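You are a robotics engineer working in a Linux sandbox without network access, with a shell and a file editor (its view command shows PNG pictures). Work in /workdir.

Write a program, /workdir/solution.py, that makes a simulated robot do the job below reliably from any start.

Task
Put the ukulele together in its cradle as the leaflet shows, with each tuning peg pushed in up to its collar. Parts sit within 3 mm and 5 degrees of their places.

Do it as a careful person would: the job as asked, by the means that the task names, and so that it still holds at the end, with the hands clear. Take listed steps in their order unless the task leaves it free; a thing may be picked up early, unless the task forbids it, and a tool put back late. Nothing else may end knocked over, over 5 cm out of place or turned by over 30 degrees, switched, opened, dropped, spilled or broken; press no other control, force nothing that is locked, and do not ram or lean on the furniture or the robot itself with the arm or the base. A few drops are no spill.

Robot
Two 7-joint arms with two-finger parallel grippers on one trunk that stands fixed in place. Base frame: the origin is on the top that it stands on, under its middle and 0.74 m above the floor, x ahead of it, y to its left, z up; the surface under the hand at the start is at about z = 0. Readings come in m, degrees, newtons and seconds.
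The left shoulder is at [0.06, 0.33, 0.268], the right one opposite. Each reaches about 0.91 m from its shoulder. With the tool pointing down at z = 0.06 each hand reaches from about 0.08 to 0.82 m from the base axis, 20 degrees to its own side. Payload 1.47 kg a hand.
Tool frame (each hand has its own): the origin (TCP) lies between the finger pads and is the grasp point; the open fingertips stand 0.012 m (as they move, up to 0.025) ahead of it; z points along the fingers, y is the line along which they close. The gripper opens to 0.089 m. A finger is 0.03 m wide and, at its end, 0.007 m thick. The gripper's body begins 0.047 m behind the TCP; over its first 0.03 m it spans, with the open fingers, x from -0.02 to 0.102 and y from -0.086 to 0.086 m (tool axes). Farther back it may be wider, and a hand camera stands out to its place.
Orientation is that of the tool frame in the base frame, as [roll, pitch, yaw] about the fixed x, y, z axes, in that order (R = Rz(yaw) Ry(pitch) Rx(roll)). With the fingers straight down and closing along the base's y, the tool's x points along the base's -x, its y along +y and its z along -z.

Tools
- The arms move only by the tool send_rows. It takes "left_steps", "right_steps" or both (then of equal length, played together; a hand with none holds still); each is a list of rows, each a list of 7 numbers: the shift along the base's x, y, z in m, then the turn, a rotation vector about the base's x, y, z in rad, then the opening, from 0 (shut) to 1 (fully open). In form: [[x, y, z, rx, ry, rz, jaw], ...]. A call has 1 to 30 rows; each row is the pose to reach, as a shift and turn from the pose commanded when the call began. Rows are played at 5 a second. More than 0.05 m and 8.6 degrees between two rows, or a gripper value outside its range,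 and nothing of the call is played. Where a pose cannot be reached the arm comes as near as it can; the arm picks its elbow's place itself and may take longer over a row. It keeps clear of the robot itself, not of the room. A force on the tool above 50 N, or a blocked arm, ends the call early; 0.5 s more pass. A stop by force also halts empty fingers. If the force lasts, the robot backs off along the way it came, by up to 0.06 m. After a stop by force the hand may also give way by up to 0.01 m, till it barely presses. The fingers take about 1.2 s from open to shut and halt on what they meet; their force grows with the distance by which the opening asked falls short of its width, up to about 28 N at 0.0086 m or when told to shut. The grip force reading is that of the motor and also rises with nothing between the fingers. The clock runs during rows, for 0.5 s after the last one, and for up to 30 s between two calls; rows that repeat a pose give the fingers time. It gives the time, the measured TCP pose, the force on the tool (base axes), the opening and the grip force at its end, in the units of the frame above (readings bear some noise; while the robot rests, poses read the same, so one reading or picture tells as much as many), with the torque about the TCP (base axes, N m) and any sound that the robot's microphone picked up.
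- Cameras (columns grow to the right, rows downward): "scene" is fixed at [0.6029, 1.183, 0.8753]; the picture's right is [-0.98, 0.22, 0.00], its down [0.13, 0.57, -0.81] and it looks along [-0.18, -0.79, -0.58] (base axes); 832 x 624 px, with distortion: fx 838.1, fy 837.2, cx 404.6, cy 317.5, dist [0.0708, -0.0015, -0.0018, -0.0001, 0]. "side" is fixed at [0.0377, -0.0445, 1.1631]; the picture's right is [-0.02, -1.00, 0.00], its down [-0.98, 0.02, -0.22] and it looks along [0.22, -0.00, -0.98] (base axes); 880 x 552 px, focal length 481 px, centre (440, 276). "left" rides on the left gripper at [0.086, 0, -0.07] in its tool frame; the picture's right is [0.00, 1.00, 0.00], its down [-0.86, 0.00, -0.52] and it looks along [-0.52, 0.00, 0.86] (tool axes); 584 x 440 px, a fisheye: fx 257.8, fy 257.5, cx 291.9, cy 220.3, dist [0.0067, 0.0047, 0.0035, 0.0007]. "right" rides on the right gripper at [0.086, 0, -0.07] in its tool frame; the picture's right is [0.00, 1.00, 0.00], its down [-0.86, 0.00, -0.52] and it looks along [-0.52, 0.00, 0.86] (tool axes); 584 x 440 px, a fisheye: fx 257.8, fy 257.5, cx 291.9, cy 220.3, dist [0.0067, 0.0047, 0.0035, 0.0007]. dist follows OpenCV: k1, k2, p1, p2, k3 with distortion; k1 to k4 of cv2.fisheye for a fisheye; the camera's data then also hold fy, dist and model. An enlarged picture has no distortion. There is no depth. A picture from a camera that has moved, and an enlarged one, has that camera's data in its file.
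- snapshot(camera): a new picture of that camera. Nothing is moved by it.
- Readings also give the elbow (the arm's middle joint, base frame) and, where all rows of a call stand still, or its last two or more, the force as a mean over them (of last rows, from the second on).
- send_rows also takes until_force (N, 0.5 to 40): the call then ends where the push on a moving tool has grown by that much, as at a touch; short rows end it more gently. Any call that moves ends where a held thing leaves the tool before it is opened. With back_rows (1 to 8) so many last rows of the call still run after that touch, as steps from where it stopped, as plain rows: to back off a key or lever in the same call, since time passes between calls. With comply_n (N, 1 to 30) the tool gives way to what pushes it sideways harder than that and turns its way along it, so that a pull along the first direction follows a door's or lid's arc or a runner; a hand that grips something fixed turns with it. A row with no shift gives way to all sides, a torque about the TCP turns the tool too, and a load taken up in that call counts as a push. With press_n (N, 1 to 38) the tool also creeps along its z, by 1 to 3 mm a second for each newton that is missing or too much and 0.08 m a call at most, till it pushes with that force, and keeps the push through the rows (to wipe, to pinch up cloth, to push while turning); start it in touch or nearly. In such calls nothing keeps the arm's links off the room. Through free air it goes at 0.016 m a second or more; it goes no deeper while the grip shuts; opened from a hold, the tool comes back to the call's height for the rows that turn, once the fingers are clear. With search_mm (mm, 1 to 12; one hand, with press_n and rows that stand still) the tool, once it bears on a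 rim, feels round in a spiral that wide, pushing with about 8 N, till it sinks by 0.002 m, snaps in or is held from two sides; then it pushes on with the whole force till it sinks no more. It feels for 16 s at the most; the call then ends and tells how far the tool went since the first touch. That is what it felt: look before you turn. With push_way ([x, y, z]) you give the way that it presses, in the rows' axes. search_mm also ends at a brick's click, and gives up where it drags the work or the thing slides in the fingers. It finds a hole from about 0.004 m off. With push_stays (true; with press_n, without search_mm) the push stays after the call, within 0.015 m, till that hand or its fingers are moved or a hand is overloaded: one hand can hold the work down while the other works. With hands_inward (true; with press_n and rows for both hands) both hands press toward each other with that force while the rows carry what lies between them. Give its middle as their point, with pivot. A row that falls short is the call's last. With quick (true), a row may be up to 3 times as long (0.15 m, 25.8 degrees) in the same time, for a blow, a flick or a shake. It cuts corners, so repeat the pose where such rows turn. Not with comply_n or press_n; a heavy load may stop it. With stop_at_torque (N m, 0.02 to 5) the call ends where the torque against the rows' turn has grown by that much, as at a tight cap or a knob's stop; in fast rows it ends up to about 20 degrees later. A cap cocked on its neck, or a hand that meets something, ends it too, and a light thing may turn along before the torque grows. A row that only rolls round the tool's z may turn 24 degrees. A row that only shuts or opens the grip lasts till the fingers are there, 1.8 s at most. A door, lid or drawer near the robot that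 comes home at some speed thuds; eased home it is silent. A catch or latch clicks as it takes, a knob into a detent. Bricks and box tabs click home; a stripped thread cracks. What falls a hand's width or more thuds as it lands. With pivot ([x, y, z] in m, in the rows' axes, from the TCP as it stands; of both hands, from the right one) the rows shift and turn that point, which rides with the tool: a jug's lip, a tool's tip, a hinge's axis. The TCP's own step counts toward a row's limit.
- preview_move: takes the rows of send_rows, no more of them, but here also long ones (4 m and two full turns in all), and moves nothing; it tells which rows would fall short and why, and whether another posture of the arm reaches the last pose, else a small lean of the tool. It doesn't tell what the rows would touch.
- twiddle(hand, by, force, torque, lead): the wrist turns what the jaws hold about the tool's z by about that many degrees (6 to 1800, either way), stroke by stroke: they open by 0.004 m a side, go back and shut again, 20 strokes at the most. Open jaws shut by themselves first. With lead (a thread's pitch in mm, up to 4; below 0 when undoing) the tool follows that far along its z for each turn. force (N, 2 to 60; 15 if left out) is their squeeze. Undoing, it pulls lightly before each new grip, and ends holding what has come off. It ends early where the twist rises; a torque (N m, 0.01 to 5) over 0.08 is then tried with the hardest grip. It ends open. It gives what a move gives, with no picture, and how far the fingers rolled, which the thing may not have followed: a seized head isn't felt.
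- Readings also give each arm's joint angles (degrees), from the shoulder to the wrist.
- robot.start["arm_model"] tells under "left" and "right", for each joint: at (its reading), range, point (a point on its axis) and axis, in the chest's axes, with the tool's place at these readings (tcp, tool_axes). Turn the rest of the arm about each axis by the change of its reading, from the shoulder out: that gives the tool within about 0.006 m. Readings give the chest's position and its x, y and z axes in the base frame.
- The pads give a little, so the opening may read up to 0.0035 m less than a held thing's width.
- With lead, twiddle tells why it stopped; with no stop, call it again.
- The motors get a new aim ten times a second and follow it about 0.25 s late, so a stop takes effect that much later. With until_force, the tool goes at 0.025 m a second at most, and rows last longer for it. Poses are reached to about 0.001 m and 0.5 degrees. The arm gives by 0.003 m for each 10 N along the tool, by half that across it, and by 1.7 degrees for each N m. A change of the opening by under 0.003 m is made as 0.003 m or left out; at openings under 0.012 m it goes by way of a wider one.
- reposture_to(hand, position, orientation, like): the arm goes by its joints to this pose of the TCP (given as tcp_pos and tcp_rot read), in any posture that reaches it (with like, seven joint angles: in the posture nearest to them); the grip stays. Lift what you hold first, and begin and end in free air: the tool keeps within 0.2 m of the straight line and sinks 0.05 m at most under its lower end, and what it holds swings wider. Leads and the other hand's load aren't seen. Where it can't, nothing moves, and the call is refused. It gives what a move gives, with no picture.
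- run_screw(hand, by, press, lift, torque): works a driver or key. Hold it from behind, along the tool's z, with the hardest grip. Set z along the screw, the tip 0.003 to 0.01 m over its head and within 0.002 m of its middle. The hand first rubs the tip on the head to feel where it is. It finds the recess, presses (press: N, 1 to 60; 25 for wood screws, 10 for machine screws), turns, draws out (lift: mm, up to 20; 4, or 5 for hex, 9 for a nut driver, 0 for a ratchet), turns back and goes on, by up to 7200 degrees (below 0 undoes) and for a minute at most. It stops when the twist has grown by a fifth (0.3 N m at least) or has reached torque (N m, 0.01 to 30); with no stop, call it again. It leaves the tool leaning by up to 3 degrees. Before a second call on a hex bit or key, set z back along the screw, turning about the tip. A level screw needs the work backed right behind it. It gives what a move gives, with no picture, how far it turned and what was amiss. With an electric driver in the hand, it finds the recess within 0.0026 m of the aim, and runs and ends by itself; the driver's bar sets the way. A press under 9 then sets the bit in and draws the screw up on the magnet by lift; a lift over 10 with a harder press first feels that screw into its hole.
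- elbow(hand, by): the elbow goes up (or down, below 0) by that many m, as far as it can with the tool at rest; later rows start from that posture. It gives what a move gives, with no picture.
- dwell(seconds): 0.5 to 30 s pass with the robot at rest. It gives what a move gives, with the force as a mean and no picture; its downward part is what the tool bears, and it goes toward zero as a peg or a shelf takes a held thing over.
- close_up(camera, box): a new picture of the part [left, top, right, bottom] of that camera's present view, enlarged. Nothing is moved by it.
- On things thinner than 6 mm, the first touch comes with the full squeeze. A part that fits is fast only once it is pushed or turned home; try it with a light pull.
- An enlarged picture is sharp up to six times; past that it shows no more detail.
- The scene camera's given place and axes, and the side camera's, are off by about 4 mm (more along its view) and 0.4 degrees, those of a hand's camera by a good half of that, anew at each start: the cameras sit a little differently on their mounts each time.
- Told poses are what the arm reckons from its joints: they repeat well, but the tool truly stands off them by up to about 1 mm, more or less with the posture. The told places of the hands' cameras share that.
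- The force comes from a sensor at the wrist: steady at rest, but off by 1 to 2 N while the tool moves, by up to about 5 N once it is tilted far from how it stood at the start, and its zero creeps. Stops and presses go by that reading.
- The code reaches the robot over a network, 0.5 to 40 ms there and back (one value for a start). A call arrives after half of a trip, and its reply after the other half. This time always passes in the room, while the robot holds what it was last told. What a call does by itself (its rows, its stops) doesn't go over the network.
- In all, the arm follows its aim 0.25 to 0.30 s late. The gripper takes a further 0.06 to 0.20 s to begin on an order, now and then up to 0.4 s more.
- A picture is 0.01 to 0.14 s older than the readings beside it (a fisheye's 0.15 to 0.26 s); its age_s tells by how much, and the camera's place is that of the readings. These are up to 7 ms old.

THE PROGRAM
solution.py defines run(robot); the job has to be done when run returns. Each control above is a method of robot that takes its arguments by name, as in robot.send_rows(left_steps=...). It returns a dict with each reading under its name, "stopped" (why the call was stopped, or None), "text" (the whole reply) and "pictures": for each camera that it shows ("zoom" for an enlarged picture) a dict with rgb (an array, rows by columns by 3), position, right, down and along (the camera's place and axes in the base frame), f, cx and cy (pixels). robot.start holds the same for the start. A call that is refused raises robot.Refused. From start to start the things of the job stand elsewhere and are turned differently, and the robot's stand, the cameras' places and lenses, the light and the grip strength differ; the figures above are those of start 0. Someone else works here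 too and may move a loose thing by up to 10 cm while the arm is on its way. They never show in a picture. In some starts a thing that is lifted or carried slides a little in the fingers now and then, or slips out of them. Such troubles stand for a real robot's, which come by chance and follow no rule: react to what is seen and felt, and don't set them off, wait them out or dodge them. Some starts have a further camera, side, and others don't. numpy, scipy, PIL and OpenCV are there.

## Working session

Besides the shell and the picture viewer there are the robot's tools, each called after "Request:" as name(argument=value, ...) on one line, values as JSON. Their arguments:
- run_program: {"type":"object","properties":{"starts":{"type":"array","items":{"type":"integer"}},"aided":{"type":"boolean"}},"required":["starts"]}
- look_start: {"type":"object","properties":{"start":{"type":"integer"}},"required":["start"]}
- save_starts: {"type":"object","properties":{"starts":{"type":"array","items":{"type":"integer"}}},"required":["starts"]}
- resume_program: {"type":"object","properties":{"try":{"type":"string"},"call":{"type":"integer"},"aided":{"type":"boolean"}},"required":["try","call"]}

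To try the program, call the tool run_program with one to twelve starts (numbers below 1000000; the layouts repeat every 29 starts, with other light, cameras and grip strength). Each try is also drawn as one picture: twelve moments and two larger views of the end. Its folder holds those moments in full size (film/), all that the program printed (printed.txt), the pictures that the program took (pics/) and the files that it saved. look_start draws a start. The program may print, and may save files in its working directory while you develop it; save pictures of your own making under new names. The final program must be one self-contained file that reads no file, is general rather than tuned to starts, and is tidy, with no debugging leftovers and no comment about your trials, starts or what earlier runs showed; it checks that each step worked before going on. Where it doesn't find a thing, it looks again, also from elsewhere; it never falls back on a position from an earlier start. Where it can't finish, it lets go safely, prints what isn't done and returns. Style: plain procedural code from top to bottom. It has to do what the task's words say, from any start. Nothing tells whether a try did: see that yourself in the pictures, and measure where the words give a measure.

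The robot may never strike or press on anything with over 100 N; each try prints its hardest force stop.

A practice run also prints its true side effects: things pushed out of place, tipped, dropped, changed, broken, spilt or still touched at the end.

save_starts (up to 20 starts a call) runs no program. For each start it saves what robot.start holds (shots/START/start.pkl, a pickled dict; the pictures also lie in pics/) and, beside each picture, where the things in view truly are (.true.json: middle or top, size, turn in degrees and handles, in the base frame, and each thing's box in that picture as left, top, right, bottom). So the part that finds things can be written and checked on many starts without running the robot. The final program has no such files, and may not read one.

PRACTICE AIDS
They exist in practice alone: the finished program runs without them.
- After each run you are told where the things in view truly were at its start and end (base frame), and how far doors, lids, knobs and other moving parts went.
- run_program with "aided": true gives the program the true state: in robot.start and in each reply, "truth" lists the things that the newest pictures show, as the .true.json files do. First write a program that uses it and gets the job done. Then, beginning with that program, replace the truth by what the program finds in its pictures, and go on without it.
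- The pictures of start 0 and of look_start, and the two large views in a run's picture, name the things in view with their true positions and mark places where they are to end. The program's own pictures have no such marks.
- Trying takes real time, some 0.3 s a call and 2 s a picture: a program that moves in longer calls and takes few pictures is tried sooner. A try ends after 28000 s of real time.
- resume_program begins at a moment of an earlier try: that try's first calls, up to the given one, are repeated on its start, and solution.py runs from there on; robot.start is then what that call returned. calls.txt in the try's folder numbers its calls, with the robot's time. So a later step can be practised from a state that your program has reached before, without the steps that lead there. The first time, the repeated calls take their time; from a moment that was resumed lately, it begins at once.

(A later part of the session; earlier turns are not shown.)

View /workdir/tmp/a.png

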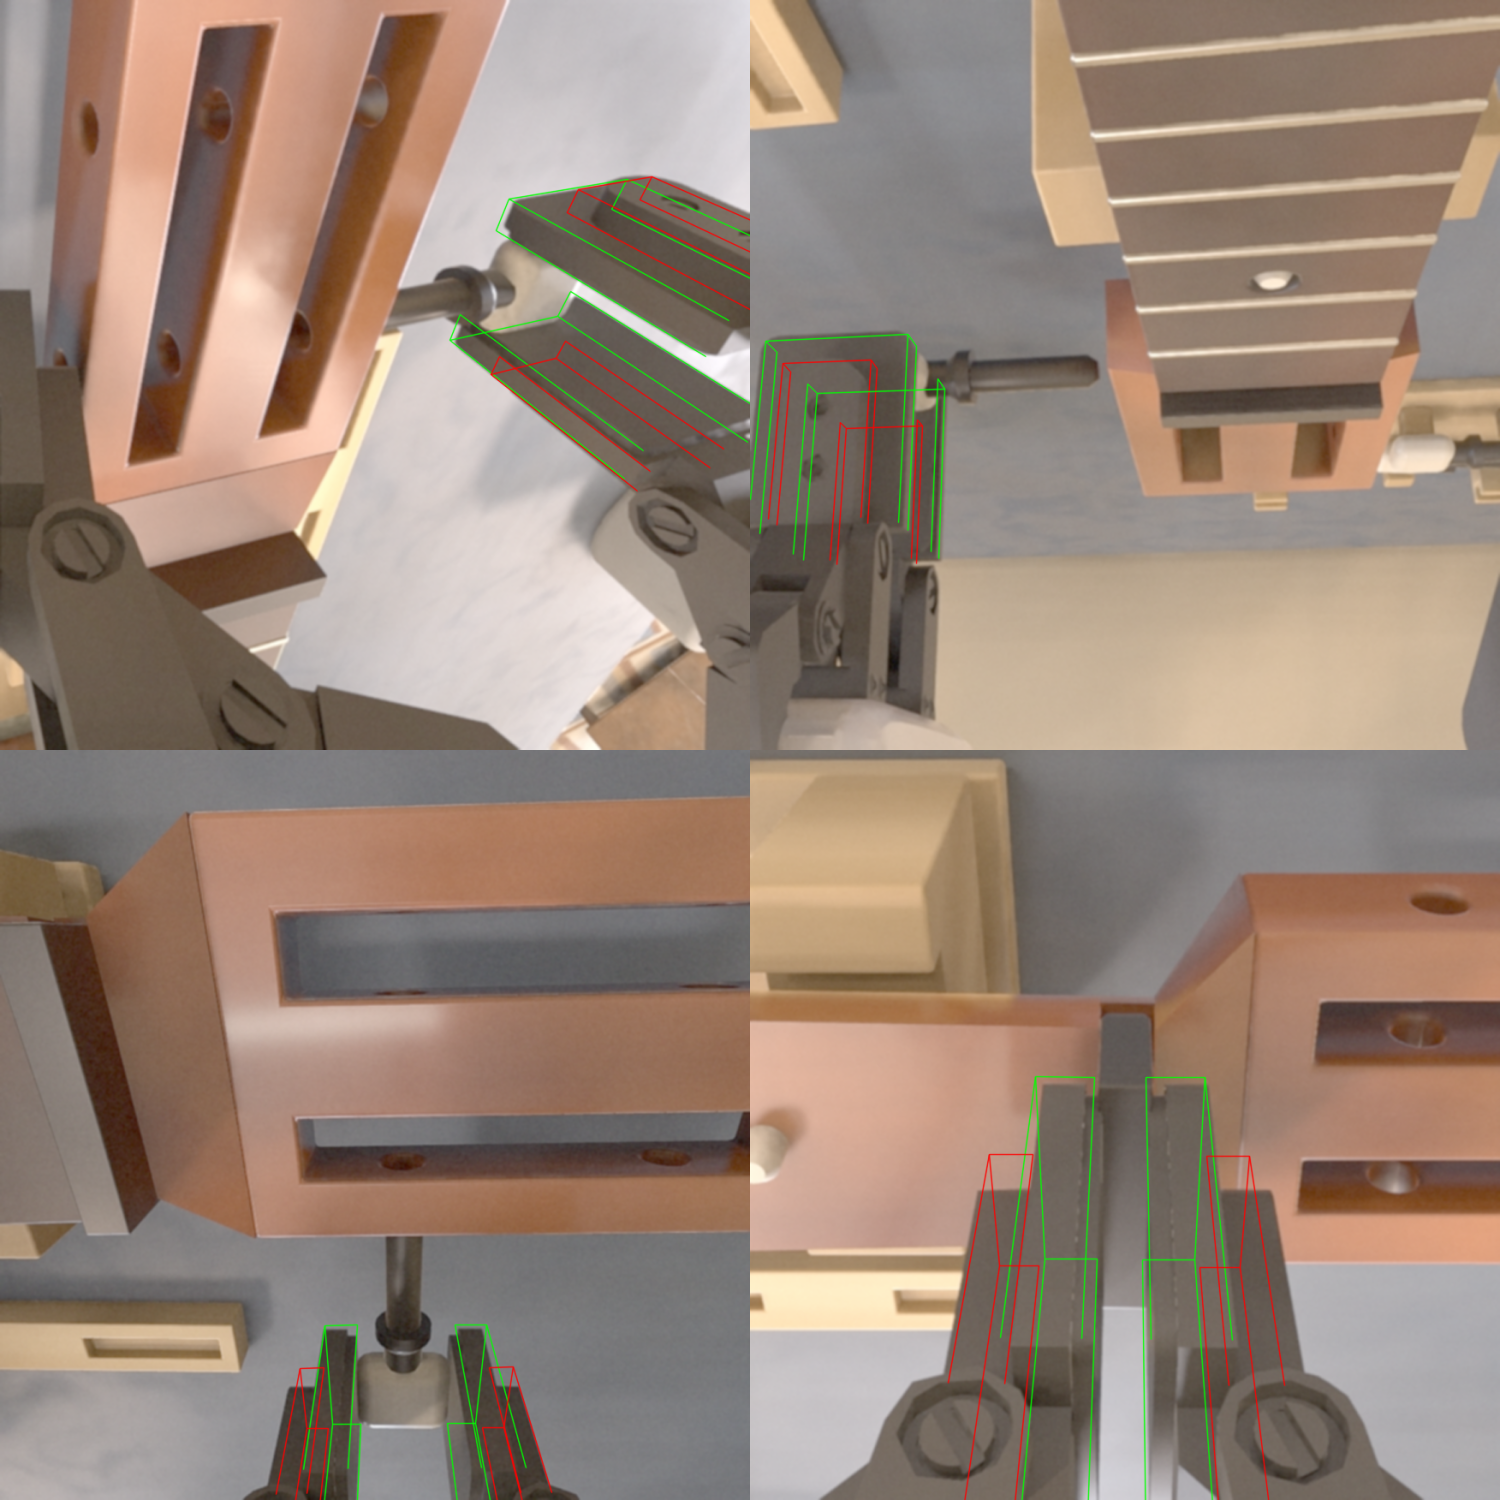

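```bash
cd /workdir && ls && wc -l src/*.py && cat src/a_base.py src/b_shape.py
```

```text
dev
pics
runs
shots
solution.py
src
start0
tmp
   91 src/a_base.py
   80 src/b_shape.py
  123 src/c_parts.py
   53 src/c_parts2.py
  184 src/d_fit.py
  149 src/d_look.py
   54 src/e_arm.py
  126 src/f_room.py
  179 src/g_move.py
  140 src/h_survey.py
  162 src/i_plan.py
  137 src/j_pick.py
  161 src/k_fit.py
   60 src/m_run.py
 1699 total
"""Assemble the ukulele kit in its cradle, in the order of the leaflet.

Parts are found in hand-camera pictures and located by fitting their edges.
Each one is gripped, measured again in the fingers together with its seat,
fed in under force control and checked afterwards.
Poses are 4x4 matrices in metres; the shapes of the parts are given in mm.
"""
import contextlib
import functools
import itertools
from types import SimpleNamespace as Record

import cv2
import numpy as np
from numpy.linalg import inv
from scipy.interpolate import CubicSpline
from scipy.linalg import block_diag
from scipy.optimize import least_squares
from scipy.sparse.csgraph import shortest_path
from scipy.spatial import ConvexHull
from scipy.spatial.distance import cdist
from scipy.spatial.transform import Rotation

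MM = 0.001
DEG = np.pi / 180
UP = np.array([0.0, 0.0, 1.0])
HANDS = ("left", "right")


# ---------------------------------------------------------------- poses

def shift(x=0.0, y=0.0, z=0.0):
    pose = np.eye(4)
    pose[:3, 3] = x, y, z
    return pose


def shift_mm(x=0.0, y=0.0, z=0.0):
    return shift(x * MM, y * MM, z * MM)


def turn(axis, degrees):
    pose = np.eye(4)
    i, j = {"x": (1, 2), "y": (2, 0), "z": (0, 1)}[axis]
    pose[i, i] = pose[j, j] = np.cos(degrees * DEG)
    pose[j, i] = np.sin(degrees * DEG)
    pose[i, j] = -pose[j, i]
    return pose


def apply(pose, points):
    return np.asarray(points, float) @ pose[:3, :3].T + pose[:3, 3]


def norm(vectors):
    return np.linalg.norm(vectors, axis=-1)


def unit(vectors):
    return np.asarray(vectors, float) / (norm(vectors)[..., None] + 1e-12)


def nudged(pose, step):
    """The pose after a shift and a turn about its own origin, in base axes."""
    new = pose.copy()
    new[:3, :3] = Rotation.from_rotvec(step[3:]).as_matrix() @ pose[:3, :3]
    new[:3, 3] += step[:3]
    return new


def step_between(start, end):
    """The shift and rotation vector that nudge start to end."""
    spin = Rotation.from_matrix(end[:3, :3] @ start[:3, :3].T).as_rotvec()
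    return np.concatenate([end[:3, 3] - start[:3, 3], spin])


def gap(start, end):
    """Distance in mm and angle in degrees between two poses."""
    step = step_between(start, end)
    return norm(step[:3]) / MM, norm(step[3:]) / DEG


def cheapest(options):
    return min(options, key=lambda option: option[0])


def spread(mm, degrees):
    """Standard deviations of a pose; each argument is one number or three."""
    return np.concatenate([np.ones(3) * mm * MM, np.ones(3) * degrees * DEG])


# ---------------------------------------------------------------- shapes

def solid(points, drawn=True):
    """A convex piece: its edges (ends and face normals), its face planes and points on its skin."""
    points = np.array(points, float) * MM
    hull = ConvexHull(points)
    edges, skin = [], [points]
    for face, neighbours in enumerate(hull.neighbors):
        triangle = points[hull.simplices[face]]
        count = int(np.ptp(triangle, axis=0).max() / (2 * MM)) + 1
        i, j = np.triu_indices(count + 1)
        skin.append(np.c_[i, j - i, count - j] @ triangle / count)
        for corner, other in enumerate(neighbours):
            first, second = hull.equations[[face, other], :3]
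            if drawn and other > face and first @ second < 0.9995:
                edges.append([*np.delete(triangle, corner, axis=0), first, second, 0])
    return Record(edges=edges, solids=[np.unique(hull.equations.round(7), axis=0)], skin=skin)


def line(points, normal=UP, closed=True, light=0):
    """Edges in a face, as of a marking or a hole; light is 1 if their left side is the lighter, -1 if the right."""
    points = np.array(points, float) * MM
    pairs = list(zip(points, np.roll(points, -1, axis=0)))[:None if closed else -1]
    return Record(edges=[[a, b, normal, normal, light] for a, b in pairs], solids=[], skin=[points])


def corners(xs, ys, zs):
    return list(itertools.product(xs, ys, zs))


def block(xs, ys, zs, drawn=True):
    return solid(corners(xs, ys, zs), drawn)


def both(half, middle=0.0):
    return middle - half, middle + half


def at_height(points, z):
    return [(x, y, z) for x, y in points]


def rectangle(xs, ys, z):
    return at_height([(xs[0], ys[0]), (xs[1], ys[0]), (xs[1], ys[1]), (xs[0], ys[1])], z)


def circle(radius, centre, axis=2, sides=24):
    angles = np.arange(sides) * 2 * np.pi / sides
    flat = np.c_[radius * np.cos(angles), radius * np.sin(angles), np.zeros(sides)]
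    return list(np.roll(flat, axis + 1, axis=1) + centre)


def turned(profile, centre=(0, 0, 0), axis=2, sides=20, drawn=True):
    """A convex piece as from a lathe; the profile lists (radius, place along the axis)."""
    rims = [circle(radius, centre + along * np.eye(3)[axis], axis, sides) for radius, along in profile]
    return solid(np.vstack(rims), drawn)


def thinned(points, spacing):
    return points[np.unique(np.round(points / spacing).astype(int), axis=0, return_index=True)[1]]


def model_of(pieces, spacing=1.0):
    """Join pieces into a model: points along all edges, the solids that hide them, and a skin of points."""
    samples = []
    for a, b, first, second, light in (edge for piece in pieces for edge in piece.edges):
        count = max(1, int(norm(b - a) / (spacing * MM)))
        traits = [unit(b - a), first, second, light * np.cross(first, unit(b - a))]
        samples += [[a + share * (b - a), *traits] for share in (np.arange(count) + 0.5) / count]
    point, way, first, second, lighter = np.array(samples, float).reshape(-1, 5, 3).transpose(1, 0, 2)
    bend = np.sum(first * second, axis=1)
    skin = np.vstack([points for piece in pieces for points in piece.skin])
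    box = np.c_[np.vstack([np.eye(3), -np.eye(3)]), np.r_[-skin.max(axis=0), skin.min(axis=0)]]
    rarity = np.sum(np.abs(way @ way[::3].T) > 0.9, axis=1, initial=1) ** -0.6
    return Record(point=point, way=way, weight=rarity * len(rarity) / (rarity.sum() + 1e-9), first=first, second=second, lighter=lighter,
                  smooth=(bend > 0.8) & (bend < 0.9999), box=box, hull=skin[ConvexHull(skin).vertices],
                  solids=[planes for piece in pieces for planes in piece.solids],
                  skin=np.vstack([thinned(skin, 2.5 * MM), thinned(point, 1.5 * MM)]))
```

```bash
cd /workdir && cat src/c_parts.py src/c_parts2.py
```

```text
# ---------------------------------------------------------------- the kit
# In each model x is the long axis and z = 0 the top face (for a peg, its axis).

HALF_OUTLINE = np.array([
    (-119.5, 0.0), (-116.3, 23.9), (-105.6, 47.8), (-89.4, 65.8), (-69.8, 76.9), (-48.0, 80.9),
    (-25.7, 76.9), (-9.2, 68.2), (1.1, 59.4), (12.4, 51.5), (25.0, 48.9), (38.0, 50.9),
    (52.1, 57.6), (69.0, 60.8), (86.1, 58.3), (102.7, 49.4), (114.2, 37.5), (120.0, 27.1)])


def outline(inset=0.0, count=200):
    """The outline of body and soundboard, clockwise from one end of the flat front to the other."""
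    knots = np.vstack([HALF_OUTLINE[:0:-1] * [1, -1], HALF_OUTLINE])
    lengths = np.r_[0, np.cumsum(norm(np.diff(knots, axis=0)))]
    curve, along = CubicSpline(lengths, knots), np.linspace(0, lengths[-1], count)
    points = curve(along) + inset * unit(curve(along, 1))[:, ::-1] * [1, -1]
    return np.minimum(points, [120 - inset, np.inf])


def pin(x, y, height):
    return turned([(3.1, 0), (3.1, height - 1.9), (1.7, height)], (x, y, 0), sides=16)


def body_model(*extras):
    mortise = [(120, 26), (120, 8.03), (104.1, 13.42), (104.1, -13.42), (120, -8.03), (120, -26)]
    neck_block = [(115, 22), (96.1, 22), (96.1, -22), (115, -22)]
    pocket = np.array([(-30.7, 72), (-30.7, 53.8), (-25.06, 53.8), (-25.06, 64.3),
                       (-14.33, 64.3), (-14.33, 53.8), (-8.7, 53.8), (-8.7, 61)])
    rim = outline(), outline(3.54)[2:-2], mortise, neck_block
    pieces = [line(at_height(points, 0), closed=False) for points in rim]
    pieces += [line(at_height(pocket * [1, side], -3), closed=False) for side in both(1)]
    pieces += [block((-30.7, -8.7), (54 * side, 68 * side), (-49, -3), False) for side in both(1)]
    pieces += [line(corners([120], [y], (-30, 0)), (1, 0, 0), False) for y in both(8.03)]
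    pieces.append(block((96.1, 119.9), both(22), (-49, 0), False))
    wall = np.stack([outline(0.2, 33), outline(3.5, 33)], axis=1)
    for stretch in np.concatenate([wall[:-1], wall[1:]], axis=1):
        pieces.append(solid(at_height(stretch, 0) + at_height(stretch, -52), False))
    return model_of([*pieces, *extras], 2)


def cradle_model():
    """The cradle, in the frame of the body that it holds."""
    pieces = [block((-139.5, 132), both(100), (-60, -52)), block((132, 270), both(32), (-60, -52)),
              block((243, 268), both(31.5), (-53, -22))]
    return model_of(pieces + [block((243, 268), (19 * side, 32 * side), (-53, -4)) for side in both(1)], 2)


def board_model():
    pieces = [line(at_height(outline(inset), 0), light=light) for inset, light in ((0.83, 1), (2.87, -1))]
    pieces += [line(circle(23, (45.16, 0, 0), sides=72), light=-1)] + [pin(-51.65, y, 8.4) for y in both(28)]
    edge = outline(0, 33)[16:]
    for pair in zip(edge[:-1], edge[1:]):
        strip = np.vstack([pair, np.multiply(pair, [1, -1])])
        pieces.append(solid(at_height(strip, 0) + at_height(strip, -3.3) + at_height(strip * 0.95, -10), False))
    return model_of(pieces, 2)


def neck_model():
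    pieces = [solid(corners([0], both(7.76), (-39.3, -3.4)) + corners([-16], both(13.1), (-39.3, -3.4))),
              solid(corners([0], both(22), (-9.4, 0)) + corners([172.3], both(18), (-9.4, 0))),
              solid(corners([179.1], both(17.8), (-16.2, 0)) + corners([191.4], both(28.05), (-24.5, -6.3))),
              block((191.4, 289), both(28.05), (-24.5, -6.3)), pin(20.64, 0, 5.8), pin(128.35, 0, 5.8),
              solid(corners((0, 179), both(17.5), [-9]) + corners((0, 179), both(9), [-22]), False),
              block((0.2, 22), both(14), (-43, -9), False)]
    for side in both(1):
        pieces.append(line(rectangle((200, 277), (8.1 * side, 17.9 * side), -6.3)))
        pieces += [line(circle(3.9, (x, 28.05 * side, -14.5), axis=1), (0, side, 0)) for x in (216.4, 261.2)]
    return model_of(pieces, 1.5)


def fretboard_model():
    pieces = [solid(corners([-101.2], both(22.76), (-5.4, 0)) + corners([101], both(17.94), (-5.4, 0)))]
    pieces += [line(circle(3.5, (x, 0, 0)), light=-1) for x in (-50.67, 57.64)]
    for fret, side in itertools.product(range(1, 15), both(1)):
        x = 101.06 - 345.26 * (1 - 2 ** (-fret / 12)) + 0.84 * side
        pieces.append(line(corners([x], both(18.7 - 0.022 * x), [0.6]), closed=False, light=side))
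    return model_of(pieces, 2)


def ring_model():
    pieces = [turned([(28.8, -4), (28.8, 0)], sides=72), turned([(22.5, -12), (22.5, -4)], sides=72)]
    inlay = (18.2, 0), (21.0, -1), (22.45, 1), (25.0, -1), (26.45, 1)
    return model_of(pieces + [line(circle(radius, (0, 0, 0), sides=72), light=light) for radius, light in inlay], 2)


def bridge_model():
    pieces = [block(both(35.9), both(11.8), (-9, 0)), line(rectangle(both(20), both(2.3), 0), light=-1)]
    return model_of(pieces + [line(circle(3.5, (x, 0, 0)), light=-1) for x in both(28)])


def bar_model(length, width):
    return model_of([block(both(length / 2), both(width / 2), (-16, 0))])


def peg_model():
    button = []
    for a, b in itertools.product(np.linspace(0, np.pi / 2, 4), repeat=2):
        x, y, z = 4.06 * (np.array([np.cos(a) * np.cos(b), np.sin(a) * np.cos(b), np.sin(b)]) - 1)
        button += corners(both(9.53 + x, -18.5), both(10.56 + y), both(4.55 + z))
    profiles = [(3.96, -10), (3.96, -4)], [(3.96, -5), (5.7, -3.06), (5.7, 0)], [(3.48, -1), (3.48, 24.5), (1.67, 26.5)]
    return model_of([solid(button)] + [turned(profile, axis=0) for profile in profiles], 0.7)


def rack_model():
    pieces = [block(both(70), both(45), (-4.5, 0))]
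    for x, y in itertools.product(both(40), both(28)):
        pieces += [block(both(4.9, x - 18.8), both(4.9, y), (-2, 10.7)),
                   block(both(5.9, x + 14.2), both(7, y), (-2, 11.6))]
        pieces += [block(both(5.9, x + 14.2), both(1.85, y + cheek), (-2, 17.3)) for cheek in both(6.05)]
    return model_of(pieces, 1.5)


def holder_model():
    slots = [line(rectangle(xs, both(half), 0), light=-1) for xs, half in (((-56, -15), 2.7), ((16, 55), 3.6))]
    return model_of([block(both(59.5), both(9), (-12, 0))] + slots, 1.5)


def leaflet_model():
    """The leaflet's sloping face; it leans back toward y from its foot on the x axis."""
    face = [(-210, 153, 265), (-210, 0, 0), (210, 0, 0), (210, 153, 265)]
    return model_of([line(face, unit([0, -265, 153]), closed=False),
                     solid(face + corners(both(210), [193], [0]), False)], 4)


# Colours as (middle, width) of log red/green, log green/blue and log brightness, against the table's.
MAHOGANY = (0.52, 0.38, 0.1), (0.17, 0.2, 0.6)
ROSEWOOD = (0.21, 0.18, -0.3), (0.1, 0.12, 0.7)
SPRUCE = (0.26, 0.5, 0.6), (0.1, 0.18, 0.4)
WHITE = (0.1, 0.17, 0.95), (0.1, 0.13, 0.35)
BLACK = (0.04, 0.04, -1.0), (0.12, 0.14, 0.4)
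SHEEN = (0.06, 0.06, -0.15), (0.1, 0.12, 0.6)
TABLE = (0.0, 0.0, -0.1), (0.07, 0.08, 0.6)

ONE_WAY = [np.eye(4)]
TWO_WAYS = [np.eye(4), turn("z", 180)]
FOUR_WAYS = TWO_WAYS + [turn("x", 180), turn("y", 180)]


def lying(height, roll=0):
    return shift_mm(z=height) @ turn("x", roll)


def kind_of(model, colours, patch, lies, twins=ONE_WAY):
    """A kind of thing: its colours and where they show, how it may lie, and the turns that leave it the same."""
    middle = (model.skin.min(axis=0) + model.skin.max(axis=0)) / 2
    twins = [shift(*middle) @ twin @ shift(*-middle) for twin in twins]
    return Record(model=model, colours=colours, patch=np.array(patch, float) * MM, lies=lies, twins=twins,
                  middle=middle, hull=model.hull,
                  size=np.ptp(model.skin, axis=0).max())


def bar_kind(length, width, colours):
    patch = corners(np.linspace(-0.42, 0.42, 9) * length, [0], [-8])
    return kind_of(bar_model(length, width), colours, patch, [lying(16), lying(width / 2, 90)], FOUR_WAYS)


KINDS = {
    "leaflet": kind_of(leaflet_model(), [WHITE], corners(range(-200, 201, 10), [8], [14]), [lying(0)]),
    "body": kind_of(body_model(), [MAHOGANY], at_height(outline(22, 40), 0), [lying(60)]),
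    "soundboard": kind_of(board_model(), [SPRUCE], at_height(outline(14, 40), 0), [lying(20)]),
    "neck": kind_of(neck_model(), [MAHOGANY], corners(range(5, 285, 10), [0], [0]), [lying(48)]),
    "fretboard": kind_of(fretboard_model(), [ROSEWOOD], corners(range(-95, 96, 7), both(10), [0]), [lying(14)]),
    "rack": kind_of(rack_model(), [SPRUCE], corners(range(-60, 61, 12), (-41, 0, 41), [0]), [lying(4.5)]),
    "holder": kind_of(holder_model(), [SPRUCE], corners(range(-55, 56, 10), both(6), [0]), [lying(12)], TWO_WAYS),
    "rosette": kind_of(ring_model(), [ROSEWOOD], circle(23.7, (0, 0, 0)), [lying(12)],
                       [turn("z", angle) for angle in range(0, 360, 15)]),
    "bridge": kind_of(bridge_model(), [ROSEWOOD], corners(range(-30, 31, 6), both(7.5), [0]), [lying(9)], TWO_WAYS),
    "brace": bar_kind(128, 10, [SPRUCE]),
    "peg": kind_of(peg_model(), [WHITE], corners((-23, -18, -14), (-5, 0, 5), [0]), [lying(14)],
                   [np.eye(4), turn("x", 180)]),
    "saddle": bar_kind(39, 4, [WHITE]),
    "string guide": bar_kind(36, 6, [BLACK, SHEEN]),
}
CRADLE = cradle_model()
BODY_ON_PLATE = body_model(line(rectangle((-139.5, 132), both(99.8), -53.1)))
```

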